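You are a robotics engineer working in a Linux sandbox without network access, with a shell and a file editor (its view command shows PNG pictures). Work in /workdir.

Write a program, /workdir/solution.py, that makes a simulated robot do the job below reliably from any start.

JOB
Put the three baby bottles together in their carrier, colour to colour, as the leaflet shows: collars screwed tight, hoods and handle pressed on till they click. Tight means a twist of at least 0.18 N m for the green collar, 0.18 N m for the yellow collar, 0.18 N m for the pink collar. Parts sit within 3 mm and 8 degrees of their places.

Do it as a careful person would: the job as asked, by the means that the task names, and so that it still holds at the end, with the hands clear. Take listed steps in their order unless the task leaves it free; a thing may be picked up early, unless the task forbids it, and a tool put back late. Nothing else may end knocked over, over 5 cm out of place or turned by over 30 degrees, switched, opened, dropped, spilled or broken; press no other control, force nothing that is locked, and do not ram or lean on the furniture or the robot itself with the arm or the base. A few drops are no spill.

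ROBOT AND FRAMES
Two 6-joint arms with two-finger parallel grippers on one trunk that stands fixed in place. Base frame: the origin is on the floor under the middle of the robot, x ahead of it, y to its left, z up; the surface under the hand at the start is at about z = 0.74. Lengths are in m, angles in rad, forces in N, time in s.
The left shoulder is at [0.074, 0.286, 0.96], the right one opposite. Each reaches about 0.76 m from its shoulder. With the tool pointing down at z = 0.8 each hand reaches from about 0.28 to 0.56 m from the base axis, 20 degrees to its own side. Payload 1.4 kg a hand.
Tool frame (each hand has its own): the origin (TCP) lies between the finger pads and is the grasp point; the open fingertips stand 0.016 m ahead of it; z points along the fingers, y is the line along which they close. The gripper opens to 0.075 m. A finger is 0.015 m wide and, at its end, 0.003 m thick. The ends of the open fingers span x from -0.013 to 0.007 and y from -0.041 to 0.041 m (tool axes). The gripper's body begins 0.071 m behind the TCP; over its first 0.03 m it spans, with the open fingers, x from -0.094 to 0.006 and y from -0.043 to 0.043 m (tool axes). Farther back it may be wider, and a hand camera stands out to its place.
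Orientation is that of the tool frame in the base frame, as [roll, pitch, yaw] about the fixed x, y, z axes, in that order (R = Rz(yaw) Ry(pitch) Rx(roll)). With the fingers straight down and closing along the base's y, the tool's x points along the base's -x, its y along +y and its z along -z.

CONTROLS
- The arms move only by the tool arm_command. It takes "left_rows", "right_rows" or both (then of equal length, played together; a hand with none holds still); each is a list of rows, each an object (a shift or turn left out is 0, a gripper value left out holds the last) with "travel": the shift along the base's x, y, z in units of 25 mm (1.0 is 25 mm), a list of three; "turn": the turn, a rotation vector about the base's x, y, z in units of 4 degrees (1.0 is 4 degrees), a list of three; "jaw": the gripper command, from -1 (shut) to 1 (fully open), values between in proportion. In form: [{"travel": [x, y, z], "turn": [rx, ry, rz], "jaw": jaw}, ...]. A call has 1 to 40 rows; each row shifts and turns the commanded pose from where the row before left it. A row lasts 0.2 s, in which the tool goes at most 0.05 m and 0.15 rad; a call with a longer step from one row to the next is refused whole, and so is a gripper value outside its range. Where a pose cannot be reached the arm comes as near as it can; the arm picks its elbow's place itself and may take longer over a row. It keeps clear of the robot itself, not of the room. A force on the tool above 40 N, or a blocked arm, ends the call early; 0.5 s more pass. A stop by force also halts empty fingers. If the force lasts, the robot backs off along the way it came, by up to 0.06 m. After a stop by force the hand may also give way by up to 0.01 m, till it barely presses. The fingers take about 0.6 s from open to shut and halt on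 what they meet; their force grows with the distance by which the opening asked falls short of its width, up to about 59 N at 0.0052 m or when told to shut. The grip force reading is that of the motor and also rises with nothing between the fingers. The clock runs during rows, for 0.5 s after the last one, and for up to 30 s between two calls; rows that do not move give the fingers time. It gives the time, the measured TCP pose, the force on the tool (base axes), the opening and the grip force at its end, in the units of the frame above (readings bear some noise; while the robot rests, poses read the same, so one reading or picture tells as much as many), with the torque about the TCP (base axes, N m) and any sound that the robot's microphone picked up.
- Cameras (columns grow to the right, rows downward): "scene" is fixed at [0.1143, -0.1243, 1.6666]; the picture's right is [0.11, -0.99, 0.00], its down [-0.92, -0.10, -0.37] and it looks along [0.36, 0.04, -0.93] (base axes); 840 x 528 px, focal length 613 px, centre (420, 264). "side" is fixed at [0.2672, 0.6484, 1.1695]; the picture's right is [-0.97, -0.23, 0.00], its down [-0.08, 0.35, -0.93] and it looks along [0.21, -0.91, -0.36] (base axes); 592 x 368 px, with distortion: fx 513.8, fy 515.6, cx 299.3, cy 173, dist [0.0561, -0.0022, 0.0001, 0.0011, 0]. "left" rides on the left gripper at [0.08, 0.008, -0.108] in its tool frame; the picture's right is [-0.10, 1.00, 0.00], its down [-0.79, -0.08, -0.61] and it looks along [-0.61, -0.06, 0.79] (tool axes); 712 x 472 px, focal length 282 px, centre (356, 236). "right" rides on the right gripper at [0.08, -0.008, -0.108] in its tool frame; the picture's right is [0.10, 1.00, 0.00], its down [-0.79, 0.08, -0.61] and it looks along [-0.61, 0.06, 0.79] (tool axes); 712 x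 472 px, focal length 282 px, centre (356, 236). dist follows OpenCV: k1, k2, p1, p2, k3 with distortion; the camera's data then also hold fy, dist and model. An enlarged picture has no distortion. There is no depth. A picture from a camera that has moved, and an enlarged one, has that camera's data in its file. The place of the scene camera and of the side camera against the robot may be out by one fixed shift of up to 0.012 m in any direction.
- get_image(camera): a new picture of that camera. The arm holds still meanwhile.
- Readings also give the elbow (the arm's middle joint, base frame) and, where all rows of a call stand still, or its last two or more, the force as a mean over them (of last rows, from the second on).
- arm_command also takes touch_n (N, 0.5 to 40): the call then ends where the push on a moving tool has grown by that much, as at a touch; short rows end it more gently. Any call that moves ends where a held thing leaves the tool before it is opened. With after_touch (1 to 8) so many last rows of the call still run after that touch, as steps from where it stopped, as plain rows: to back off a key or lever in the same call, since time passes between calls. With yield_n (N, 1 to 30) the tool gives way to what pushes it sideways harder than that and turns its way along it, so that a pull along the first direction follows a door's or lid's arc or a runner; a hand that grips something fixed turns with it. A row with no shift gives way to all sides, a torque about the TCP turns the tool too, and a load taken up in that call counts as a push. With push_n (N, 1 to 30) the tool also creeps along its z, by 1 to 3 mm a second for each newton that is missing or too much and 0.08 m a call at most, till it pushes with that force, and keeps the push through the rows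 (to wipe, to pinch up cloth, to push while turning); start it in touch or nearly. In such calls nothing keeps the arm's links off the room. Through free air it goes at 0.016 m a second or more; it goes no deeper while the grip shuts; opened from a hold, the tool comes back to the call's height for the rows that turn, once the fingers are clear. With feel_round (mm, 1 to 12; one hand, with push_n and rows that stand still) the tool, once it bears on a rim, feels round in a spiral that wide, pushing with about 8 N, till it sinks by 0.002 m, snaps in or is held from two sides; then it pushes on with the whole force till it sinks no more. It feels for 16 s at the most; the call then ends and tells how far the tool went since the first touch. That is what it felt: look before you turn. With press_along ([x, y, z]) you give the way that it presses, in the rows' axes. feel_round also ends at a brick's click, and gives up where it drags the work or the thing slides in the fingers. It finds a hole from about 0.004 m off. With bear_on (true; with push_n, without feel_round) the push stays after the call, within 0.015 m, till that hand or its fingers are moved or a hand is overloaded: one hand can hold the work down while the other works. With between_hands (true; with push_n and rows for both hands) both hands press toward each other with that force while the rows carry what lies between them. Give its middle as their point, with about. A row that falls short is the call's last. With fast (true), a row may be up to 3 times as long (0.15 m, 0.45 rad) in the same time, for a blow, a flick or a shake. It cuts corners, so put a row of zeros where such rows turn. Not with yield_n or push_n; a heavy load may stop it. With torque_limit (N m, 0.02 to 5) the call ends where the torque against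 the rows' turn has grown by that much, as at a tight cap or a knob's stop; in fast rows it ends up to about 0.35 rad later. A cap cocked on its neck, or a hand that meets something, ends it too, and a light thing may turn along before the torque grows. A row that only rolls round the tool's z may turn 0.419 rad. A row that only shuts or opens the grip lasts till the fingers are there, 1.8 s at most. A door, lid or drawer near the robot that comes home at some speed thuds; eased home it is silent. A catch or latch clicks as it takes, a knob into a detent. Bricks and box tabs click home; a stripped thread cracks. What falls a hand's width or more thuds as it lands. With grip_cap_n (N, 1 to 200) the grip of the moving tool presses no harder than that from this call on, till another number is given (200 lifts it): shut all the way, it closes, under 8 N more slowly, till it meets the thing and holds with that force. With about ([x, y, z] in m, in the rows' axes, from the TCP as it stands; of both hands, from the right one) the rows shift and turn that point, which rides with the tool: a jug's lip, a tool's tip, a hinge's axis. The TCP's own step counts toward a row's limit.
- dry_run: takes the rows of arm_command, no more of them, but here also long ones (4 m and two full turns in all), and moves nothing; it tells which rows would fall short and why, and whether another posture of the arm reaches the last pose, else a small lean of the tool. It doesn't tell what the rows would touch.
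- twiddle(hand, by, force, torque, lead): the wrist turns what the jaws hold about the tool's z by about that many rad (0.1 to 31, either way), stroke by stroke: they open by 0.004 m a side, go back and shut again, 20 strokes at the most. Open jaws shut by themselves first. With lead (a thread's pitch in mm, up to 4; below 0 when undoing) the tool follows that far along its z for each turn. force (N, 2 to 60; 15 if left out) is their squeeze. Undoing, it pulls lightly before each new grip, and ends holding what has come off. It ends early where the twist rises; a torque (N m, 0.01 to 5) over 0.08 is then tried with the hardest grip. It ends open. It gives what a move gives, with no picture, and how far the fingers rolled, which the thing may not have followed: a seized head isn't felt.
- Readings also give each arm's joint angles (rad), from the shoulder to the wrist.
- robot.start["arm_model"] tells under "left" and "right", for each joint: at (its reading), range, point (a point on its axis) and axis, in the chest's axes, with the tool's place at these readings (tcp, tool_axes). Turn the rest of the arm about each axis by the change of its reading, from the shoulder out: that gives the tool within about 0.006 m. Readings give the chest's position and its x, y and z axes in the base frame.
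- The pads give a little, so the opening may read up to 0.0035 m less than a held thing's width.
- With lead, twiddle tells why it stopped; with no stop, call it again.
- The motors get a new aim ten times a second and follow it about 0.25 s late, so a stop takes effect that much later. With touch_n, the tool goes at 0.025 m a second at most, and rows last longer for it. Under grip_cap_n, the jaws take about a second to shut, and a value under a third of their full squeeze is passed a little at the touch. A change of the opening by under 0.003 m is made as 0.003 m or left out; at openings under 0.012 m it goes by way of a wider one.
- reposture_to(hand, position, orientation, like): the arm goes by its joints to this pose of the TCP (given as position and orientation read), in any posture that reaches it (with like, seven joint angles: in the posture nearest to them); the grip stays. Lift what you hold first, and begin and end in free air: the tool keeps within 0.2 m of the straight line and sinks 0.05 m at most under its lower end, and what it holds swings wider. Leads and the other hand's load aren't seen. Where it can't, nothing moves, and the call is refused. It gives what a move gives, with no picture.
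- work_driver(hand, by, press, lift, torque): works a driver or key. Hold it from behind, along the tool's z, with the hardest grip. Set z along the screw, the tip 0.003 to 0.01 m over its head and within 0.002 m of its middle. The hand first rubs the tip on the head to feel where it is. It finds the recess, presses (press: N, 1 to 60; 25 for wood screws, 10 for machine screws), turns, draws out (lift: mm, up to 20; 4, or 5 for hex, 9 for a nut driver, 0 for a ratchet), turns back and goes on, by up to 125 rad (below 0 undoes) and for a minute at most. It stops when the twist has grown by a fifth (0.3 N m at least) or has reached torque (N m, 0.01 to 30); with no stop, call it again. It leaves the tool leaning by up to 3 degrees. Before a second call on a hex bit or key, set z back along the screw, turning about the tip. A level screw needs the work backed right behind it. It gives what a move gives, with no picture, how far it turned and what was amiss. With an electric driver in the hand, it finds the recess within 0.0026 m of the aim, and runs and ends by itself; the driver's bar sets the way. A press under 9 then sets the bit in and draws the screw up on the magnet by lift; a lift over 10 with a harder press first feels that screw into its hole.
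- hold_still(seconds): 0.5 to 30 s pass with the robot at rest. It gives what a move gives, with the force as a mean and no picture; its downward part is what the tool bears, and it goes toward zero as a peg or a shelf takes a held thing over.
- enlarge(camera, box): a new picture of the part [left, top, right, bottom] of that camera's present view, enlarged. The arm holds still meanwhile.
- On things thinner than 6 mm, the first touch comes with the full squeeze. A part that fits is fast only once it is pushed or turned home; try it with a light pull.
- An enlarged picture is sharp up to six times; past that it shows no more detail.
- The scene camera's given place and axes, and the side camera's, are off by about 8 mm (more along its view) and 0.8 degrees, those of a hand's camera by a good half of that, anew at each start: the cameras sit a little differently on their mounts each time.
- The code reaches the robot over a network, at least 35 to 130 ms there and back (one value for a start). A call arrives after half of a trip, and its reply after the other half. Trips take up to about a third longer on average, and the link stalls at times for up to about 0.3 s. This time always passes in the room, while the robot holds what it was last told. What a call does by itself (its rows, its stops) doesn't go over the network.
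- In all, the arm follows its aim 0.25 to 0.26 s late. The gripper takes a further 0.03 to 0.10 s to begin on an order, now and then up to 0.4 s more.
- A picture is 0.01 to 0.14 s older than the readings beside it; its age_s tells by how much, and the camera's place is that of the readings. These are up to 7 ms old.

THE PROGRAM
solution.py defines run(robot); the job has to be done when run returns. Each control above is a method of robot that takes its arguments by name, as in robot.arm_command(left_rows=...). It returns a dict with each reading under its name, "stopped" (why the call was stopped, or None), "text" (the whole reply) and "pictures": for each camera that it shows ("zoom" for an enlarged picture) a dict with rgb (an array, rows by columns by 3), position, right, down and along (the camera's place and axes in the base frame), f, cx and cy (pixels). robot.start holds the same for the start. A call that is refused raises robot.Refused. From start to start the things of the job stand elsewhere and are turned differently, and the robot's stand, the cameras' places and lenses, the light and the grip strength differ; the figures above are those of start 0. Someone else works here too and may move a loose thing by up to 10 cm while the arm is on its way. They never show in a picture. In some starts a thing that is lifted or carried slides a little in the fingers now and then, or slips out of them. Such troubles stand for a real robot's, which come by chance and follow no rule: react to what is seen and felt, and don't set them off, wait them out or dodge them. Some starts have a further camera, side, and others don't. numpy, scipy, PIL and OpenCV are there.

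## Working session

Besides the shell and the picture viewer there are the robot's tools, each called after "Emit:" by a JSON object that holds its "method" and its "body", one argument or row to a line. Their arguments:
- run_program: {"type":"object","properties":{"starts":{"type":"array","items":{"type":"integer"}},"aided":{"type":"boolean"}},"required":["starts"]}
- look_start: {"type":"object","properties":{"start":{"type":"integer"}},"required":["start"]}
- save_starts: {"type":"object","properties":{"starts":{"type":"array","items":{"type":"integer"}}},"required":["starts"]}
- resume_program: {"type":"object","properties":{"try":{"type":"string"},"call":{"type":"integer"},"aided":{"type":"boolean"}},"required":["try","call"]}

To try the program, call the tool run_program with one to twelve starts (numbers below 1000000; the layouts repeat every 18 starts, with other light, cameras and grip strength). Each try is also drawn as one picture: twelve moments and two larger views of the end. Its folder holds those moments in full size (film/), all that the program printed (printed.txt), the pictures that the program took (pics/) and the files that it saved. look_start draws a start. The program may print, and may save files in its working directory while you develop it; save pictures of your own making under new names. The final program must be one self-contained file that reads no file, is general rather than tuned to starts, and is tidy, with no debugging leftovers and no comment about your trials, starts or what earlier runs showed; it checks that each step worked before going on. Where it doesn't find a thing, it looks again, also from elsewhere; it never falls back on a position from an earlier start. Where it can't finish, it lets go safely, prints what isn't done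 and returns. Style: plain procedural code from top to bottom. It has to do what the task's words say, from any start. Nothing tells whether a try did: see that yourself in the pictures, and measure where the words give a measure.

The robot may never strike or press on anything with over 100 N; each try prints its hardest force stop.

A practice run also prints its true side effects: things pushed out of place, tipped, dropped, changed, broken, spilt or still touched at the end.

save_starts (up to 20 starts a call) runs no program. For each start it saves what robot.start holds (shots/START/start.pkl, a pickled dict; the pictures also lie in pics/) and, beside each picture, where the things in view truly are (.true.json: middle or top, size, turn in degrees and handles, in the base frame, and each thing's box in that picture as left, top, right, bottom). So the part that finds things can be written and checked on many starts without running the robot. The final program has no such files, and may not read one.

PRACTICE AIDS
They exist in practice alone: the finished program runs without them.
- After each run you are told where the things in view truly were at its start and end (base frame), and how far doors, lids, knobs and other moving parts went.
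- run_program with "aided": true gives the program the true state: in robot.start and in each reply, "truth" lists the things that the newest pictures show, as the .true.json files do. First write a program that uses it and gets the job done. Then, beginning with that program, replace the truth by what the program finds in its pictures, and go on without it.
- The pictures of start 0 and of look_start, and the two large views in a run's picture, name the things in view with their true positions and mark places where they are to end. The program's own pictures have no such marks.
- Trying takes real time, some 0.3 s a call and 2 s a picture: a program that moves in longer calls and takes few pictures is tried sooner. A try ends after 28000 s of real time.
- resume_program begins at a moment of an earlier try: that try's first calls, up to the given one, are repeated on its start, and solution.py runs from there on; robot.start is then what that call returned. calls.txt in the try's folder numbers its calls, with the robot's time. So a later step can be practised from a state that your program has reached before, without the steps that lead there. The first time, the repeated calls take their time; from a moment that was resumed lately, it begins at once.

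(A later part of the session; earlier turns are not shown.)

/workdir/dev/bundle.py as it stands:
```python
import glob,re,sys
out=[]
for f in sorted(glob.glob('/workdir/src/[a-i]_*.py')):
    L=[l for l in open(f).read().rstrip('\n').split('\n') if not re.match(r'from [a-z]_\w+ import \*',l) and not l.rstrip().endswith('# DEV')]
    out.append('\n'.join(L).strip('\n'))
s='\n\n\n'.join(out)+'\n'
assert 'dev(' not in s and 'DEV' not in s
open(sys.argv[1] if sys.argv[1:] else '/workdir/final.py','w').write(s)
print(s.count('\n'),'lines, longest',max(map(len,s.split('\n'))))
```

View /workdir/runs/059_start128/film.png

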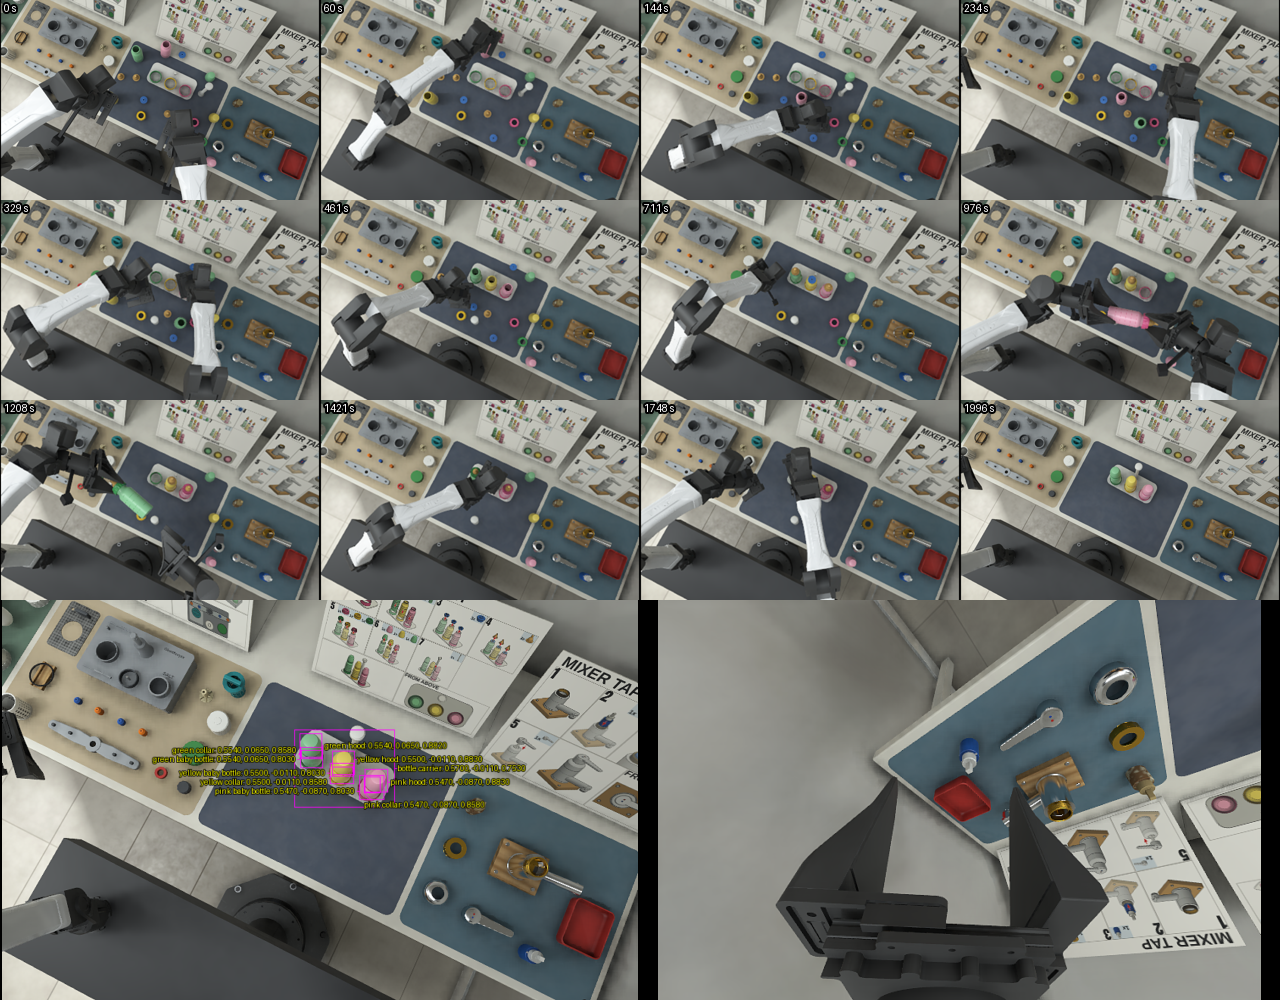

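```bash
cd /workdir && cp -r src src_059 && python3 dev/bundle.py && sed -n 1,420p final.py
```

```text
2538 lines, longest 146
"""Assembles three baby bottles in their carrier with two arms and their cameras."""
import itertools

import cv2
import numpy as np
from scipy.linalg import expm
from scipy.spatial import ConvexHull, cKDTree
from scipy.spatial.transform import Rotation

MM = 0.001
DEG = np.pi / 180
TABLE = 0.74
UP = np.array([0.0, 0.0, 1.0])
HANDS = ('left', 'right')
SIDE = {'left': 1, 'right': -1}
OTHER = {'left': 'right', 'right': 'left'}

job = {}  # the robot, its last reply, the parts and the running estimate of where everything is


# ---------------------------------------------------------------- geometry

def unit(v):
    return v / np.maximum(np.linalg.norm(v, axis=-1, keepdims=True), 1e-12)


def rot(vector):
    return Rotation.from_rotvec(vector).as_matrix()


def rotvec(R):
    return Rotation.from_matrix(R).as_rotvec()


def skew(v):
    return np.array([[0, -v[2], v[1]], [v[2], 0, -v[0]], [-v[1], v[0], 0]])


def pose(p, R=np.eye(3)):
    T = np.eye(4)
    T[:3, :3], T[:3, 3] = R, p
    return T


def inverse(T):
    return pose(-T[:3, :3].T @ T[:3, 3], T[:3, :3].T)


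def apply(T, points):
    return points @ T[:3, :3].T + T[:3, 3]


def spread(poses, points):
    """The points as each of many poses carries them."""
    return points @ poses[:, :3, :3].transpose(0, 2, 1) + poses[:, None, :3, 3]


def raised(T, height):
    return pose(UP * height) @ T


def level(angle):
    """The level direction with this heading."""
    return np.array([np.cos(angle), np.sin(angle), 0.0])


def turn_onto(a, b):
    """The shortest turn that takes the direction a to b."""
    axis = np.cross(a, b) + [1e-9, 0, 0]
    return rot(unit(axis) * np.arctan2(np.linalg.norm(axis), a @ b))


def turn_about(point, turn):
    R = rot(turn)
    return pose(point - R @ point, R)


def screw(twist):
    """The motion that a twist (shift, turn) makes."""
    M = np.zeros((4, 4))
    M[:3, :3], M[:3, 3] = skew(twist[3:]), twist[:3]
    return expm(M)


def adjoint(T):
    """Carries twists from the frame T to the frame that T is given in."""
    A = np.zeros((6, 6))
    A[:3, :3] = A[3:, 3:] = T[:3, :3]
    A[:3, 3:] = skew(T[:3, 3]) @ T[:3, :3]
    return A


def leaning(yaw, tilt):
    """Tool axes with the fingers leaning from straight down towards the heading yaw."""
    return rot(UP * yaw) @ rot([0, -tilt, 0]) @ np.diag([-1.0, 1.0, -1.0])


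def between(A, B, shares):
    """Poses on the straight way from A to B."""
    poses = np.tile(np.eye(4), (len(shares), 1, 1))
    poses[:, :3, 3] = A[:3, 3] + np.outer(shares, B[:3, 3] - A[:3, 3])
    poses[:, :3, :3] = rot(np.outer(shares, rotvec(B[:3, :3] @ A[:3, :3].T))) @ A[:3, :3]
    return poses


def line(A, B, shift, turn):
    """Poses from A (left out) to B in steps no longer than shift and turn."""
    size = max(np.linalg.norm(B[:3, 3] - A[:3, 3]) / shift, np.linalg.norm(rotvec(B[:3, :3] @ A[:3, :3].T)) / turn)
    count = int(size) + 1
    return between(A, B, np.arange(1, count + 1) / count)


# ---------------------------------------------------------------- the arms

UPPER_ARM, FOREARM, ELBOW_BEND = 0.264, 0.2522, 0.2402
JOINT_LOW = np.array([-2.5, -1.536, 0.24, -1.536, -1.536, -2.059])
JOINT_HIGH = np.array([2.5, 2.059, 3.054, 1.536, 1.536, 2.059])


def arm_base(hand):
    return np.array([0.06, 0.3 * SIDE[hand], 0.96])


def heading(hand, point):
    x, y = (point - arm_base(hand))[:2]
    return np.arctan2(y, x)


def posture(hand, T):
    """Joint places, axes and angles for one or many tool poses, and how much farther the arm could stretch."""
    x, z, tcp = T[..., :3, 0], T[..., :3, 2], T[..., :3, 3]
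    base = arm_base(hand) + 0 * tcp
    wrist = tcp - 0.1664 * z - 0.0438 * x
    out = unit((wrist - base) * [1, 1, 0])
    across = np.cross(UP, out)
    sideways = (z * across).sum(-1)
    ahead = unit(z - sideways[..., None] * across)
    under = np.cross(across, ahead)
    shoulder, knuckle = base + 0.02 * out, wrist - 0.074 * ahead
    span = knuckle - shoulder
    length = np.linalg.norm(span, axis=-1)
    bend = np.arccos(np.clip((length ** 2 - UPPER_ARM ** 2 - FOREARM ** 2) / (2 * UPPER_ARM * FOREARM), -1, 1))
    lean = np.arctan2((span * out).sum(-1), span[..., 2]) - np.arctan2(FOREARM * np.sin(bend), UPPER_ARM + FOREARM * np.cos(bend))
    elbow = shoulder + UPPER_ARM * (np.sin(lean)[..., None] * out + np.cos(lean)[..., None] * UP)
    pitch = np.arctan2(-ahead[..., 2], (ahead * out).sum(-1)) - (lean + bend + ELBOW_BEND - np.pi / 2)
    roll = np.arctan2((np.cross(under, x) * z).sum(-1), (under * x).sum(-1))
    angles = np.stack([np.arctan2(out[..., 1], out[..., 0]), lean, bend + ELBOW_BEND, pitch, np.arcsin(sideways), roll], -1)
    return {'hand': hand, 'points': np.stack([base, shoulder, elbow, knuckle, wrist, wrist], -2), 'angles': angles,
            'stretch': UPPER_ARM + FOREARM - length, 'axes': np.stack([UP + 0 * tcp, across, across, across, -under, z], -2)}


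def tool_at(hand, angles):
    """The tool pose for one or many sets of joint angles."""
    swing, lean, elbow, pitch, sideways, roll = np.moveaxis(angles, -1, 0)[..., None]
    out = np.cos(swing) * [1, 0, 0] + np.sin(swing) * [0, 1, 0]
    across = np.cos(swing) * [0, 1, 0] - np.sin(swing) * [1, 0, 0]
    upper, fore, ahead, under = (np.sin(slope) * out + np.cos(slope) * UP for slope in
                                 (lean, lean + elbow - ELBOW_BEND, lean + elbow + pitch, lean + elbow + pitch + np.pi / 2))
    z = np.cos(sideways) * ahead + np.sin(sideways) * across
    y = np.cos(sideways) * across - np.sin(sideways) * ahead
    x, y = np.cos(roll) * under + np.sin(roll) * y, np.cos(roll) * y - np.sin(roll) * under
    tcp = arm_base(hand) + 0.02 * out + UPPER_ARM * upper + FOREARM * fore + 0.074 * ahead + 0.1664 * z + 0.0438 * x
    T = np.zeros(angles.shape[:-1] + (4, 4))
    T[..., :3, :], T[..., 3, 3] = np.stack([x, y, z, tcp], -1), 1
    return T


def within_limits(hand, angles):
    return tool_at(hand, np.clip(angles, JOINT_LOW + 0.01, JOINT_HIGH - 0.01))


def joint_twists(arm):
    return np.c_[np.cross(arm['points'], arm['axes']), arm['axes']]


def turned_by(arm, angles, T):
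    """The tool pose T after each joint has turned on by the given angle."""
    before, after = tool_at(arm['hand'], np.array([arm['angles'], arm['angles'] + angles]))
    return after @ inverse(before) @ T


def gravity_load(arm):
    """Rough torque of the arm's own weight on each joint."""
    P, A = np.moveaxis(arm['points'], -2, 0), np.moveaxis(arm['axes'], -2, 0)
    masses = ((1.0, (P[1] + P[2]) / 2, 2), (1.0, (P[2] + P[3]) / 2, 3), (0.5, P[4], 4), (1.0, P[5] + 0.025 * A[5], 6))
    return sum((np.cross(centre - P, -9.8 * mass * UP) * A).sum(-1).T * (np.arange(6) < joints) for mass, centre, joints in masses)


def read_pose(hand):
    reply = job['reply']
    return pose(reply[hand + '_position'], Rotation.from_euler('xyz', reply[hand + '_orientation']).as_matrix())


def opening(hand):
    return job['reply'][hand + '_width']


# ---------------------------------------------------------------- the parts' shapes

# (radius, height) in mm, from the middle of the underside round the outside to the top or to the rim of the bore
PROFILES = {
    'bottle': [(0, 0), (21, 0), (23.3, 1.1), (24.1, 3.5), (24.1, 86.3), (23.2, 90.8), (21.2, 93.8), (18.6, 97.5), (17.6, 100),
               (17.6, 112), (14.1, 112)],
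    'vent': [(0, 0), (13.1, 0), (13.8, 0.7), (13.8, 11), (17.3, 11), (17.3, 13), (8.3, 13), (8.3, 16.2), (7.5, 17), (3, 17)],
    'teat': [(0, 0), (17.2, 0), (17.2, 2.6), (11.8, 2.6), (11.8, 8.1), (10.6, 14.5), (4.9, 24.6), (4.9, 28), (5.5, 31),
             (4.8, 34), (0, 36)],
    'collar': [(0, 0), (22.2, 0), (22.2, 10), (19.8, 10), (19.8, 17.4), (19.2, 18), (12, 18)],
    'hood': [(0, 0), (22.4, 0), (22.5, 12.2), (16, 43), (0, 43)],
    'handle': [(0, 0), (15.1, 0), (15.1, 2), (9.4, 18.2), (7.1, 18.2), (7.1, 150), (15, 161), (15, 170), (11.5, 175), (0, 175)],
    'ring': [(0, 0), (27.6, 0), (27.6, 19.6), (27.2, 20), (26, 20)],
    'peg': [(0, 0), (5.6, 0), (5.6, 16.8), (4.4, 18), (0, 18)],
}
SOFT_WIDTHS = {'teat': 22.25 * MM, 'bottle': 47.2 * MM}   # these go oval in a grip that reads less
COLOURS = ('green', 'yellow', 'pink')
PLATE = 7 * MM
RING_AT = {colour: np.array([x * MM, -19.8 * MM, PLATE]) for colour, x in zip(COLOURS, (-76, 0, 76))}
PEG_AT = np.array([0, 35.2 * MM, PLATE])
ON_BOTTLE = {'vent': 101 * MM, 'teat': 114 * MM, 'collar': 108 * MM, 'hood': 112 * MM}   # where a part's foot comes to rest
# hue in degrees and saturation, under white light
TINTS = {'green': (137, 0.52), 'yellow': (46.5, 0.75), 'pink': (335, 0.54), 'blue': (217, 0.63), 'amber': (37, 0.48),
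         'pale green': (139, 0.28), 'pale yellow': (52, 0.48), 'pale pink': (333, 0.26)}


def make_shape(profile):
    points = np.array(profile, float) * MM
    steps = np.diff(points, axis=0)
    normals = unit(np.c_[steps[:, 1], -steps[:, 0]])
    if points[-1, 0] > 0:
        normals = np.r_[normals, [[-1.0, 0.0]]]
    heights = np.linspace(0, points[:, 1].max(), 400)
    radii = np.zeros_like(heights)
    for i in np.flatnonzero(steps[:, 1] > 0):
        span = (heights >= points[i, 1]) & (heights <= points[i + 1, 1])
        radii[span] = np.maximum(radii[span], np.interp(heights[span], points[i:i + 2, 1], points[i:i + 2, 0]))
    return {'points': points, 'normals': normals, 'heights': heights, 'radii': radii, 'height': heights[-1], 'radius': radii.max(),
            'bulk': np.maximum.accumulate(radii[::-1])[::-1]}


SHAPES = {kind: make_shape(profile) for kind, profile in PROFILES.items()}


def covers(shape, foot, axis, points, eye, margin, behind=False):
    """Which points the part hides from the eye or, with behind, which points have the part as their backdrop."""
    ray = unit(eye - points) * (-1 if behind else 1)
    offset = points - foot
    z0, dz = offset @ axis, ray @ axis
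    flat0, flat = offset - np.outer(z0, axis), ray - np.outer(dz, axis)
    a, b, c = np.maximum((flat * flat).sum(1), 1e-9), (flat0 * flat).sum(1), (flat0 * flat0).sum(1)
    root = np.sqrt(np.maximum(b * b - a * (c - (shape['radius'] + max(margin, 0)) ** 2), 0))
    dz = np.where(abs(dz) < 1e-6, 1e-6, dz)
    ends = np.sort([-z0 / dz, (shape['height'] - z0) / dz], axis=0)
    enter = np.maximum(np.maximum((-b - root) / a, ends[0]), 0.5 * MM)
    leave = np.minimum(np.minimum((-b + root) / a, ends[1]), np.inf if behind else np.linalg.norm(eye - points, axis=1))
    hit = np.zeros(len(points), bool)
    k = np.flatnonzero(leave > enter)
    if len(k):
        t = enter[k, None] + (leave - enter)[k, None] * np.linspace(0.01, 0.99, 40)
        radius = np.sqrt(np.maximum(a[k, None] * t * t + 2 * b[k, None] * t + c[k, None], 0))
        hit[k] = (radius < np.interp(z0[k, None] + t * dz[k, None], shape['heights'], shape['radii']) + margin).any(1)
    return hit


def outline(shape, foot, axis, eye, gap):
    """Points on the outline that the eye sees, the way along it, the way out of the part, and which lie on the bore."""
    rise = (eye - foot) @ axis
    near = eye - foot - rise * axis + 1e-7
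    distance, near = np.linalg.norm(near), unit(near)
    side = np.cross(axis, near)
    P, N = shape['points'], shape['normals']
    rows = []
    for i in range(1, len(N)):
        if N[i - 1, 0] * N[i, 1] <= N[i - 1, 1] * N[i, 0]:
            continue
        (r, z), bore = P[i], i == len(P) - 1
        angle = np.linspace(0, 2 * np.pi, max(12, int(2 * np.pi * r / gap)), endpoint=False)
        below, above = (n[0] * (distance * np.cos(angle) - r) + n[1] * (rise - z) > 0 for n in N[i - 1:i + 1])
        angle = angle[below if bore else below != above]
        out = np.outer(np.cos(angle), near) + np.outer(np.sin(angle), side)
        n = N[i - 1] + N[i]
        rows.append(np.c_[foot + z * axis + r * out, np.cross(axis, out), -out if bore else n[0] * out + n[1] * axis, 0 * angle + bore])
    for i in range(len(P) - 1):
        if abs(N[i, 0]) < 1e-6:
            continue
        cosine = (N[i, 0] * P[i, 0] - N[i, 1] * (rise - P[i, 1])) / (N[i, 0] * distance)
        step = P[i + 1] - P[i]
        count = int(np.linalg.norm(step) / gap + 0.5)
        if abs(cosine) >= 1 or not count:
            continue
        spots = P[i] + np.outer((np.arange(count) + 0.5) / count, step)
        for sign in (-1, 1):
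            out = cosine * near + sign * np.sqrt(1 - cosine ** 2) * side
            ways = np.r_[unit(step[0] * out + step[1] * axis), N[i, 0] * out + N[i, 1] * axis, 0]
            rows.append(np.c_[foot + spots @ np.array([out, axis]), np.tile(ways, (count, 1))])
    rows = np.concatenate(rows)
    points, outward, bore = rows[:, :3], unit(rows[:, 6:9]), rows[:, 9] > 0
    keep = ~covers(shape, foot, axis, points, eye, -0.2 * MM)
    keep &= bore | ~covers(shape, foot, axis, points + 0.6 * MM * outward, eye, -0.2 * MM, behind=True)
    return {'points': points[keep], 'along': rows[keep, 3:6], 'outward': outward[keep], 'bore': bore[keep]}


def only(edge, keep):
    return {name: values[keep] for name, values in edge.items()}


# ---------------------------------------------------------------- pictures

def project(view, points):
    """Pixel places and depths of points."""
    local = (points - view['T'][:3, 3]) @ view['T'][:3, :3]
    return view['centre'] + view['f'] * local[..., :2] / np.maximum(local[..., 2:], MM), local[..., 2]


def in_picture(view, pixels, depth, border=2):
    size = np.array(view['rgb'].shape[1::-1])
    return (depth > 0.02) & ((pixels > border) & (pixels < size - 1 - border)).all(-1)


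def ramp(values, low, high):
    return np.clip((values - low) / (high - low), 0, 1)


def likeness(rgb, tint, palest=0.5):
    """How well each pixel fits a tint, from 0 to 1."""
    hsv = cv2.cvtColor(np.ascontiguousarray(rgb, np.float32), cv2.COLOR_RGB2HSV)
    hue, saturation, value = hsv[..., 0], hsv[..., 1], hsv[..., 2]
    if tint == 'black':
        return ramp(value, 0.4, 0.3)
    if tint == 'white':
        return ramp(saturation, 0.2, 0.1) * ramp(value, 0.25, 0.4)
    middle, usual = TINTS[tint]
    off = (hue - middle) * np.float32(DEG)
    along, across = saturation * np.cos(off) / usual, saturation * abs(np.sin(off))
    return ramp(along, palest, palest + 0.22) * ramp(along, 1.75, 1.4) * ramp(across, 0.11, 0.055) * ramp(value, 0.08, 0.16)


def white_of(rgb):
    """The colour that white things have in a picture of the table."""
    rgb = rgb[::4, ::4].astype(np.float32) / 255
    hsv = cv2.cvtColor(rgb, cv2.COLOR_RGB2HSV)
    usable = (hsv[..., 1] < 0.35) & (hsv[..., 2] < 0.98)
    bright = rgb[usable & (hsv[..., 2] >= np.percentile(hsv[..., 2][usable], 65))]
    return np.median(bright / bright.mean(1, keepdims=True), axis=0)


def sample(image, pixels):
    """The image's values at pixel places of any shape."""
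    flat = pixels.reshape(len(pixels), -1, 2).astype(np.float32)
    values = cv2.remap(image, flat[..., 0], flat[..., 1], cv2.INTER_LINEAR, borderMode=cv2.BORDER_REPLICATE)
    return values.reshape(pixels.shape[:-1] + image.shape[2:])


def edge_normals(view, edge):
    """Pixel places of outline points and the way out of the part in the picture."""
    pixels = project(view, edge['points'])[0]
    normals = unit(project(view, edge['points'] + 1e-4 * edge['along'])[0] - pixels)[:, ::-1] * [1, -1]
    outward = project(view, edge['points'] + 1e-4 * edge['outward'])[0] - pixels
    return pixels, normals * np.where((outward * normals).sum(1) < 0, -1, 1)[:, None]


def match_edges(view, edge, colour, reach):
    """Seeks the part's border within reach pixels of each outline point: where it lies along the normal, and how surely."""
    pixels, normals = edge_normals(view, edge)
    steps = np.arange(-int(reach) - 4, int(reach) + 5.0)
    strips = (pixels[:, None, None] + steps[:, None, None] * normals[:, None, None]
              + np.array([-1.0, 0, 1])[:, None] * (normals[:, ::-1] * [1, -1])[:, None, None])
    rgb = sample(view['rgb'], strips).mean(2)
    like = likeness(rgb, colour)
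    change = np.linalg.norm(rgb[:, 2:] - rgb[:, :-2], axis=2)
    middle, offsets = change[:, 3:-3], steps[4:-4]
    inside, outside = np.maximum(like[:, 2:-6], like[:, 1:-7]), np.minimum(like[:, 6:-2], like[:, 7:-1])
    inside = np.maximum(inside, 0.5 * likeness(rgb, colour, 0.1)[:, :-8])   # glare washes the tint out near the border
    inside = np.maximum(inside, 0.4 * ramp(rgb[:, 1:-7].max(2), 0.25, 0.15))      # and in deep shade it can't be told
    if colour == 'white':   # it turns grey in the shade, and has much of its own kind behind it
        inside, outside = ramp(np.ptp(rgb[:, 1:-7], axis=2), 0.14, 0.07), 0.3 * outside
    score = ((middle >= change[:, 2:-4]) & (middle > change[:, 4:-2])) * np.minimum(middle / 0.09, 1) * (0.25 + inside)
    score *= np.where(edge['bore'][:, None], 1, 1 - 0.7 * outside) * (0.7 + 0.3 * np.minimum(middle / 0.4, 1))
    score *= np.exp(-0.5 * (offsets / (0.8 * reach)) ** 2)
    rows, best = np.arange(len(pixels)), score.argmax(1)
    a, b, c = change[rows, best + 2], change[rows, best + 3], change[rows, best + 4]
    found = offsets[best] + np.clip(0.5 * (a - c) / np.minimum(a - 2 * b + c, -1e-6), -0.5, 0.5)
    sure = score[rows, best]
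    return {'points': edge['points'], 'normals': normals, 'goal': (pixels * normals).sum(1) + found,
            'weight': (sure > 0.15) * np.minimum(1.5 * sure, 1)}


def misfit(view, points, match):
    """By how many pixels each point misses its border, and how a twist of the part changes that."""
    pixels, depth = project(view, points)
    normals = match['normals']
    slope = np.c_[normals * view['f'], -((pixels - view['centre']) * normals).sum(1)] / depth[:, None] @ view['T'][:3, :3].T
    return match['goal'] - (pixels * normals).sum(1), np.c_[slope, np.cross(points, slope)]


# ---------------------------------------------------------------- the running estimate
# One Kalman filter holds the errors of both arms, of the cameras' mounts and of every part's pose.

JITTER = np.array([4, 3, 3, 4, 4, 4]) * 1e-3
ARM_ERRORS = np.r_[0.015, 0.012, 0.015, 0.08, 0.035, 0.09,   # joint offsets
                   0, 0.001, 0.002, 0.006, 0.012, 0,         # sag for each N m of load
                   JITTER,                                   # play, which changes as a joint moves
                   0.03, 0.006, 0.006, 0.008, 0.01, 0]       # place and lean of the arm's base
USUAL_SAG = np.array([0, 0, 0, 0.011, 0.025, 0])
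MOUNT_ERRORS = {'scene': [0.008, 0.008, 0.014, 0.012, 0.012, 0.012], 'left': [0.004, 0.004, 0.006, 0.005, 0.005, 0.005]}
MOUNT_ERRORS['right'] = MOUNT_ERRORS['left']

# a finger in mm: tool x, distance from its inner face, tool z
FINGER_OUTSIDE = np.array([(6.5, 0, 16.5), (6.5, 2.7, 16.5), (6.5, 7.5, -10.4), (6.5, 20.8, -42)]) * MM
FINGER_INSIDE = np.array([(-4.6, 0, 16), (-13, 0, 8), (-26, 0.5, -8), (-40, 1.9, -20)]) * MM
# its cross-sections: tool z, x of the back edge, thickness
FINGER_SLICES = np.array([(16.5, -5, 2.7), (8, -13, 4.3), (-10.4, -29, 7.5), (-48, -80, 23.5), (-62, -94, 23.5)]) * MM


def new_slot(sigmas):
    """Adds unknowns to the estimate and gives their place in it."""
    size, count = len(job['x']), len(sigmas)
    job['x'], job['P'] = np.pad(job['x'], (0, count)), np.pad(job['P'], (0, count))
    job['P'][size:, size:] = np.diag(np.square(sigmas))
    return slice(size, size + count)
```

```bash
cd /workdir && sed -n 420,860p final.py
```

```text
def camera_pose(picture):
    axes = np.array([picture['right'], picture['down'], picture['along']]).T
    return pose(picture['position'], Rotation.from_matrix(axes).as_matrix())


def start_estimate():
    job.update(x=np.zeros(0), P=np.zeros((0, 0)), parts=[], mount={})
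    job['arm slot'] = {hand: new_slot(ARM_ERRORS) for hand in HANDS}
    job['mount slot'] = {camera: new_slot(sigmas) for camera, sigmas in MOUNT_ERRORS.items()}
    for hand in HANDS:
        job['x'][job['arm slot'][hand]][6:12] = USUAL_SAG
        ahead = pose(arm_base(hand) + [0.33, 0, -0.06], leaning(0, 0))   # here the errors all but cancel at the fingertips
        T, J = hand_frame(hand, ahead)
        measure((adjoint(pose(-T[:3, 3])) @ J)[:3], (ahead - T)[:3, 3], [0.003] * 3)
    for camera in MOUNT_ERRORS:
        picture = job['robot'].get_image(camera=camera)['pictures'][camera]
        carrier = read_pose(camera) if camera in HANDS else np.eye(4)
        job['mount'][camera] = {'T': inverse(carrier) @ camera_pose(picture), 'f': picture['f'], 'whites': [white_of(picture['rgb'])],
                                'centre': np.array([picture['cx'], picture['cy']]), 'size': np.array(picture['rgb'].shape[1::-1])}


def hand_frame(hand, reading=None):
    """The true tool pose for a reading, and how it depends on the unknowns. With no hand, the base frame."""
    J = np.zeros((6, len(job['x'])))
    if hand not in HANDS:
        return np.eye(4), J
    reading = read_pose(hand) if reading is None else reading
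    arm, slot = posture(hand, reading), job['arm slot'][hand]
    joints = np.c_[np.eye(6), np.diag(gravity_load(arm)), np.eye(6)]
    base = adjoint(pose(arm_base(hand)))
    errors = job['x'][slot]
    J[:, slot] = np.c_[joint_twists(arm).T @ joints, base]
    return screw(base @ errors[18:]) @ turned_by(arm, joints @ errors[:18], reading), J


def tool_pose(hand):
    return hand_frame(hand)[0]


def joints_for(hand, poses):
    """What the joints read when the tool truly has one or many poses, and how far that is from the arm's limits."""
    errors = job['x'][job['arm slot'][hand]]
    arm = true = posture(hand, inverse(screw(adjoint(pose(arm_base(hand))) @ errors[18:])) @ poses)
    for _ in range(2):
        angles = true['angles'] - errors[:6] - errors[6:12] * gravity_load(arm) - errors[12:18]
        arm = posture(hand, tool_at(hand, angles))
    return angles, np.minimum(0.15 * np.minimum(angles - JOINT_LOW - 0.03, JOINT_HIGH - angles - 0.03).min(-1), true['stretch'])


def reading_for(hand, T):
    return within_limits(hand, joints_for(hand, T)[0])


def reach_slack(hand, poses):
    return joints_for(hand, poses)[1]


def all_frames():
    return {holder: hand_frame(holder) for holder in HANDS + (None,)}


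def riding(frame, local, slot):
    """Pose and dependence on the unknowns of something that rides on a frame."""
    T, J = frame[0] @ local @ screw(job['x'][slot]), frame[1].copy()
    J[:, slot] += adjoint(T)
    return T, J


def part_frame(part, frames=None):
    return riding(frames[part['holder']] if frames else hand_frame(part['holder']), part['local'], part['slot'])


def part_pose(part):
    return part_frame(part)[0]


def camera_frame(camera, frames=None):
    frame = frames[camera if camera in HANDS else None] if frames else hand_frame(camera)
    return riding(frame, job['mount'][camera]['T'], job['mount slot'][camera])


def add_part(kind, colour, T, sigmas, holder=None):
    """A new part; its pieces are (shape, colour, foot in the part's frame)."""
    if kind == 'carrier':
        pieces = [('ring', tint, foot) for tint, foot in RING_AT.items()] + [('peg', 'white', PEG_AT)]
    else:
        pieces = [(kind, 'pale ' + colour if kind in ('bottle', 'hood') else colour, np.zeros(3))] if kind in SHAPES else []
    return {'slot': new_slot(sigmas), 'kind': kind, 'colour': colour, 'name': f'{colour} {kind}', 'pieces': pieces,
            'holder': holder, 'local': T, 'loose': True, 'seen': 0, 'fit': 0.0, 'guesses': [], 'balks': [], 'shifts': 0}


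def riders(part):
    """The parts that go along when this one moves."""
    return [other for other in job['parts'] if part['kind'] == 'carrier' and not other['loose']]


def loosen(part, sigmas, pivot=np.zeros(3)):
    """Allows for the part having shifted along its own axes, and turned about them round a pivot."""
    change = np.zeros((len(job['x']), 6))
    change[part['slot']] = adjoint(pose(pivot)) * sigmas
    for rider in riders(part):
        change[rider['slot']] = adjoint(inverse(part_pose(rider)) @ part_pose(part)) @ change[part['slot']]
    job['P'] += change @ change.T


def put_at(part, T, sigmas):
    """Forgets what was known of a part's pose and takes it to be at T."""
    slot = part['slot']
    job['x'][slot] = job['P'][slot] = job['P'][:, slot] = 0
    part.update(holder=None, local=T)
    loosen(part, sigmas)


def pass_to(part, holder):
    """From now on the part rides on this hand or, with None, stays where it is."""
    T, J = part_frame(part)
    carrier, carrier_J = hand_frame(holder)
    change = np.eye(len(job['x']))
    change[part['slot']] = adjoint(inverse(T)) @ (J - carrier_J)
    job['P'] = change @ job['P'] @ change.T
    job['x'][part['slot']] = 0
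    part.update(holder=holder, local=inverse(carrier) @ T)


def measure(J, miss, sigmas):
    """Takes in that J times the unknowns' errors equals miss."""
    gain = np.linalg.solve(J @ job['P'] @ J.T + np.diag(np.square(sigmas)), J @ job['P']).T
    job['x'] = job['x'] + gain @ miss
    job['P'] = job['P'] - gain @ J @ job['P']
    job['P'] = (job['P'] + job['P'].T) / 2


def stands_at(part, height):
    """Takes in that a part stands upright with its foot at this height."""
    T, J = part_frame(part)
    measure((adjoint(pose(-T[:3, 3])) @ J)[2:5], np.r_[height - T[2, 3], np.cross(T[:3, 2], UP)[:2]], [0.2 * MM, 0.002, 0.002])


def between_fingers(part):
    """Takes in that a held part's axis runs midway between the fingers."""
    T, J = riding(hand_frame(None), part['local'], part['slot'])
    points = T[:3, 3] + np.outer(np.array([-0.02, 0.02]) - T[:3, 3] @ T[:3, 2], T[:3, 2])
    measure(np.array([(adjoint(pose(-point)) @ J)[1] for point in points]), -points[:, 1], [MM, MM])


def play_of(hand):
    """The place of an arm's play in the estimate."""
    return job['arm slot'][hand].start + 12 + np.arange(6)


def joints_moved(hand, angles):
    """Forgets the play of each joint as far as it has turned."""
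    kept, index = np.exp(-np.sqrt(abs(angles) / 0.3)), play_of(hand)
    job['x'][index] *= kept
    job['P'][index] *= kept[:, None]
    job['P'][:, index] *= kept
    job['P'][index, index] += JITTER ** 2 * (1 - kept ** 2)


# ---------------------------------------------------------------- fitting the estimate to a picture

def slab_corners(i):
    return np.array([(x, y, z) for z, back, thick in FINGER_SLICES[i:i + 2] for x in (back, 6.5 * MM) for y in (0, thick)])


FINGER_HULLS = [ConvexHull(slab_corners(i)).equations for i in range(len(FINGER_SLICES) - 1)]
PALM_HULL = ConvexHull([(x, y, z) for x in (-0.094, 0.009) for y in (-0.048, 0.048) for z in (-0.056, -0.1)]).equations


def hull_covers(hull, points, eye):
    at_eye, at_point = hull[:, :3] @ eye + hull[:, 3] - 0.6 * MM, points @ hull[:, :3].T + hull[:, 3] - 0.6 * MM
    crossing = at_eye / np.where(abs(at_eye - at_point) < 1e-9, 1e-9, at_eye - at_point)
    enter = np.where(at_eye > 0, np.where(at_point > 0, 2, crossing), 0).max(1)
    return enter < np.where((at_eye <= 0) & (at_point > 0), crossing, 1).min(1)


def hands_cover(frames, points, eye):
    """Which points the grippers hide from the eye."""
    hidden = np.zeros(len(points), bool)
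    for hand in HANDS:
        local = apply(inverse(frames[hand][0]), np.r_[[eye], points])
        hidden |= hull_covers(PALM_HULL, local[1:], local[0])
        for sign in (-1, 1):
            finger = local * [1, sign, 1] - [0, opening(hand) / 2, 0]
            for hull in FINGER_HULLS:
                hidden |= hull_covers(hull, finger[1:], finger[0])
    return hidden


def finger_outline(hand):
    rows = []
    for sign in (-1, 1):
        for corners, outward, counts in ((FINGER_OUTSIDE, [0, sign, 1], (3, 14, 16)), (FINGER_INSIDE, [-0.3, -sign, 0], (4, 8, 6))):
            corners = (corners + [0, opening(hand) / 2, 0]) * [1, sign, 1]
            for start, end, count in zip(corners, corners[1:], counts):
                points = np.linspace(start, end, count + 2)[1:-1]
                rows.append(np.c_[points, np.tile(np.r_[unit(end - start), outward], (count, 1))])
    rows = np.concatenate(rows)
    return {'points': rows[:, :3], 'along': rows[:, 3:6], 'outward': rows[:, 6:], 'bore': np.zeros(len(rows), bool)}


def moved(edge, T):
    return dict(edge, points=apply(T, edge['points']), along=edge['along'] @ T[:3, :3].T, outward=edge['outward'] @ T[:3, :3].T)


def solids(frames):
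    """Every piece of every part as (part, shape, colour, foot, axis)."""
    found = []
    for part in job['parts']:
        T = part_frame(part, frames)[0]
        found += [(part, SHAPES[shape], colour, apply(T, foot), T[:3, 2]) for shape, colour, foot in part['pieces']]
    return found


def visible_edges(view, part, frames, pieces, border=2):
    """The outlines of a part's pieces that the camera should see, as (colour, outline in the part's frame)."""
    if part['kind'] == 'fingers':
        return [('black', finger_outline(part['holder']))]
    T, eye = part_frame(part, frames)[0], view['T'][:3, 3]
    edges = []
    for name, colour, foot in part['pieces']:
        shape, foot, axis = SHAPES[name], apply(T, foot), T[:3, 2]
        middle = foot + axis * shape['height'] / 2
        pixel, depth = project(view, middle)
        size = np.hypot(shape['radius'], shape['height'] / 2)
        if not in_picture(view, pixel, depth, border - 1.5 * view['f'] * size / max(depth, 0.02)):
            continue
        edge = outline(shape, foot, axis, eye, max(0.8 * MM, 3 * depth / view['f']))
        if part['holder'] and len(part['pieces']) == 1 and opening(part['holder']) > 0.7 * SOFT_WIDTHS.get(name, 1):
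            across = frames[part['holder']][0][:3, 1]
            squash = max(0, 1 - opening(part['holder']) / SOFT_WIDTHS[name])
            edge['points'] -= squash * np.outer((edge['points'] - foot) @ across, across)
        edge = only(edge, in_picture(view, *project(view, edge['points']), border))
        for _, other, _, other_foot, other_axis in pieces:
            off = other_foot + other_axis * other['height'] / 2 - middle
            close = np.linalg.norm(np.cross(off, unit(eye - middle))) < size + np.hypot(other['radius'], other['height'] / 2)
            if close and len(edge['points']) and not (other is shape and np.allclose(other_foot, foot)):
                edge = only(edge, ~covers(other, other_foot, other_axis, edge['points'], eye, 0.2 * MM))
        edge = only(edge, ~hands_cover(frames, edge['points'], eye))
        if len(edge['points']) >= 4:
            edges.append((colour, moved(edge, inverse(T))))
    return edges


def colour_map(view, colour):
    if colour not in view:
        view[colour] = likeness(view['rgb'], colour)
    return view[colour]


def refresh(views):
    """Brings the pictures' camera poses up to date with the estimate, and gives the hands' frames."""
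    frames = all_frames()
    for view in views:
        view['T'], view['J'] = camera_frame(view['camera'], frames)
    return frames


def rough_fit(view, parts):
    """Shifts the parts' outlines over the picture, as far as their places are in doubt, till they cover their colours."""
    frames = refresh([view])
    pieces = solids(frames)
    edges = [visible_edges(view, part, frames, pieces, -20) for part in parts]
    shown = [(part, edge) for part, edge in zip(parts, edges) if edge and part['kind'] != 'handle']   # white shows nowhere by its tint
    for group in [[pair for pair in shown if pair[0]['holder'] is None]] + [[pair] for pair in shown]:
        outlines, slopes = [], []
        for part, edge in group:
            T, J = part_frame(part, frames)
            outlines += [(colour, moved(each, T)) for colour, each in edge]
            middle = outlines[-1][1]['points'].mean(0)
            slopes.append(misfit(view, np.array([middle, middle]), {'normals': np.eye(2), 'goal': 0})[1] @ (J - view['J']))
        if not group:
            continue
        slope = np.mean(slopes, axis=0)
        doubt = slope @ job['P'] @ slope.T
        radius = min(3.5 * np.sqrt(np.linalg.eigvalsh(doubt)[1]), 150)
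        if radius < 10:
            continue
        grid = np.linspace(-radius, radius, 31)
        shifts, depth = np.stack(np.meshgrid(grid, grid), -1).reshape(-1, 2), max(2, radius / 15)
        score, count = np.zeros(len(shifts)), 0
        for colour, edge in outlines:
            pixels, normals = (values[::2, None] for values in edge_normals(view, edge))
            inside, outside = (sample(colour_map(view, colour), pixels + sign * depth * normals + shifts) for sign in (-1, 1))
            score, count = score + (inside * (1 - outside)).sum(0), count + len(pixels)
        score = score / count - 0.012 * (shifts @ np.linalg.inv(doubt + 4 * np.eye(2)) * shifts).sum(1)
        if score.max() > 0.25 and count >= 10:
            measure(slope, shifts[score.argmax()], [1 + depth] * 2)
            frames = refresh([view])


def model_error(view, T):
    """How far one picture can mislead about a part's pose, as a twist's covariance."""
    ray = T[:3, 3] - view['T'][:3, 3]
    distance, ray = np.linalg.norm(ray), unit(ray)
    error = np.diag([(0.1 * MM + 0.15 * distance / view['f']) ** 2] * 3 + [0.004 ** 2] * 3)
    error[:3, :3] += np.outer(ray, ray) * (0.005 * distance) ** 2
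    A = adjoint(pose(T[:3, 3]))
    return A @ error @ A.T


def sights_of(views, parts):
    """Each part in each picture that should show it."""
    frames = refresh(views)
    pieces = solids(frames)
    return [{'view': view, 'part': part} for view in views for part in parts if visible_edges(view, part, frames, pieces)]


def fine_fit(sights, x0, reaches):
    """Draws the outlines onto the pictures' edges. Gives the new covariance and counts the points that are seen and that fit."""
    P, size = job['P'], 6 * len(sights)
    views, slack = list({id(sight['view']): sight['view'] for sight in sights}.values()), np.zeros(size)
    frames = refresh(views)
    for number, reach in enumerate(reaches):
        pieces = solids(frames)
        for i, sight in enumerate(sights):
            if number % 2 == 0:
                sight['edges'] = visible_edges(sight['view'], sight['part'], frames, pieces)
            T = screw(slack[6 * i:6 * i + 6]) @ part_frame(sight['part'], frames)[0]
            sight['matches'] = [dict(match_edges(sight['view'], moved(edge, T), colour, reach), points=edge['points'])
                                for colour, edge in sight['edges']]
        for spread in reach * np.array([0.5, 0.3, 0.2]):
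            M, H, S, pull = np.zeros((size, len(x0))), np.zeros((size, size)), np.zeros((size, size)), np.zeros(size)
            for i, sight in enumerate(sights):
                view, block, (T, J) = sight['view'], slice(6 * i, 6 * i + 6), part_frame(sight['part'], frames)
                M[block], S[block, block] = J - view['J'], model_error(view, T)
                tolerance = 1 + 0.2 * MM * view['f'] / np.linalg.norm(T[:3, 3] - view['T'][:3, 3])
                scale = max(spread, 0.6 * tolerance)
                sight['seen'] = sight['good'] = 0
                for match in sight['matches']:
                    miss, slope = misfit(view, apply(screw(slack[block]) @ T, match['points']), match)
                    weight = match['weight'] / (1 + (miss / scale) ** 2) ** 2 / (2 * scale) ** 2
                    H[block, block] += slope.T @ (slope * weight[:, None])
                    pull[block] += slope.T @ (weight * miss)
                    sight['seen'] += len(miss)
                    edges, tinted = (((abs(miss) < tolerance) & (match['weight'] > least)).sum() for least in (0.3, 0.38))
                    sight['good'] += min(edges, 2 * tinted)
            system = np.eye(size) + H @ (M @ P @ M.T + S)
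            share = np.linalg.solve(system, pull + H @ (M @ (job['x'] - x0) + slack))
            job['x'], slack = x0 + P @ M.T @ share, S @ share
            frames = refresh(views)
    P = P - P @ M.T @ np.linalg.solve(system, H @ M @ P)
    return (P + P.T) / 2


def tally(part, sights):
    """Notes how many points of a part's outline the pictures should show, and what share of them they do."""
    seen, good = (sum(sight[count] for sight in sights if sight['part'] is part) for count in ('seen', 'good'))
    part.update(seen=seen, fit=good / max(seen, 1))


def observe(views, parts, reaches=None):
    """Updates the estimate from pictures of one moment, and gives their sights; what doesn't fit is left out.
    With reaches, it looks only near by, in pixels."""
    x0, P0 = job['x'].copy(), job['P']
    if reaches is None:
        for view in views:
            rough_fit(view, parts)
        reaches = (16, 10, 6, 4, 3)
    job['P'] = P0
    sights = used = sights_of(views, parts)
    while used:
        P = fine_fit(used, x0, reaches)
        fitting = [sight for sight in used if sight['good'] > 0.5 * sight['seen'] and sight['seen'] >= 12]
        if len(fitting) == len(used):
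            job['P'] = P
            break
        used, reaches = fitting, (4,)
    else:
        job['x'] = x0
    for part in parts:
        tally(part, sights)
    return sights


def refit(views, part, mover, sigmas, pivot):
    """Seeks a part that may have shifted with the mover, and tipped about a pivot, from many leans. Keeps a clearly better fit."""
    best = (part['fit'], part['seen'], job['x'], job['P'].copy())
    least, sights = max(part['fit'] + 0.1, 0.6), sights_of(views, [part])
    loosen(mover, sigmas, pivot)
    if mover['holder']:
        between_fingers(mover)
    x0, P0 = job['x'], job['P']
    leans = [(1, angle) for angle in range(0, 360, 90)] + [(2, angle) for angle in range(0, 360, 45)] if sigmas[3] > 0.05 else []
    for size, angle in [(0, 0)] + leans if sights else []:
        job['x'], job['P'] = x0.copy(), P0
        job['x'][part['slot']] += adjoint(pose(pivot))[:, 3:] @ (size * sigmas[3] * level(angle * DEG))
        for view in views:
            rough_fit(view, [part])
        job['P'] = P0
        P = fine_fit(sights, x0, (24, 16, 10, 6, 4, 3))
        tally(part, sights)
        if part['fit'] > max(best[0], least) and part['seen'] >= 30:
            best = (part['fit'], part['seen'], job['x'], P)
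        if best[0] > 0.85:
            break
    part['fit'], part['seen'], job['x'], job['P'] = best


def listen(reply):
    job['clicks'] += any(sound in str(reply.get('heard')) for sound in ('click', 'snap'))
    return reply


def take_picture(camera, box=None):
    """A picture, or an enlarged part of it."""
    if box is None:
        picture = listen(job['robot'].get_image(camera=camera))['pictures'][camera]
        job['mount'][camera]['whites'].append(white_of(picture['rgb']))
    else:
        picture = listen(job['robot'].enlarge(camera=camera, box=np.ravel(box).tolist()))['pictures']['zoom']
    white = np.median(job['mount'][camera]['whites'], axis=0)
    return {'camera': camera, 'T': camera_frame(camera)[0], 'f': picture['f'], 'centre': np.array([picture['cx'], picture['cy']]) - 0.5,
            'rgb': np.minimum(picture['rgb'] / (255 * white), 1 / white.max()).astype(np.float32)}


def close_up(camera, middle, reach):
    """A picture that shows all within reach of a point, as large as it can."""
    mount = job['mount'][camera]
    pixel, depth = project(dict(mount, T=camera_frame(camera)[0]), middle)
    half = mount['size'] / 2 * np.clip(2 * mount['f'] * reach / max(depth, 0.02) / mount['size'][1], 1 / 6, 1)
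    centre = np.clip(pixel, half, mount['size'] - half)
    return take_picture(camera, [centre - half, centre + half])


def sharp_picture(camera):
    """The camera's whole view, put together from four enlarged quarters."""
    width, height = job['mount'][camera]['size'] / 2
    tiles = [[take_picture(camera, [x, y, x + width, y + height]) for x in (0, width)] for y in (0, height)]
    return dict(tiles[0][0], rgb=np.vstack([np.hstack([tile['rgb'] for tile in row]) for row in tiles]))


# ---------------------------------------------------------------- moving a hand

STIFFNESS = np.array([80.0, 80, 80, 10, 10, 10])       # N m for each radian that a joint trails its command
STICTION = np.array([3, 13, 8, 8, 7, 6]) * 1e-3        # how far it trails before it moves


def trail(hand):
    """By how much each joint trails its command."""
```

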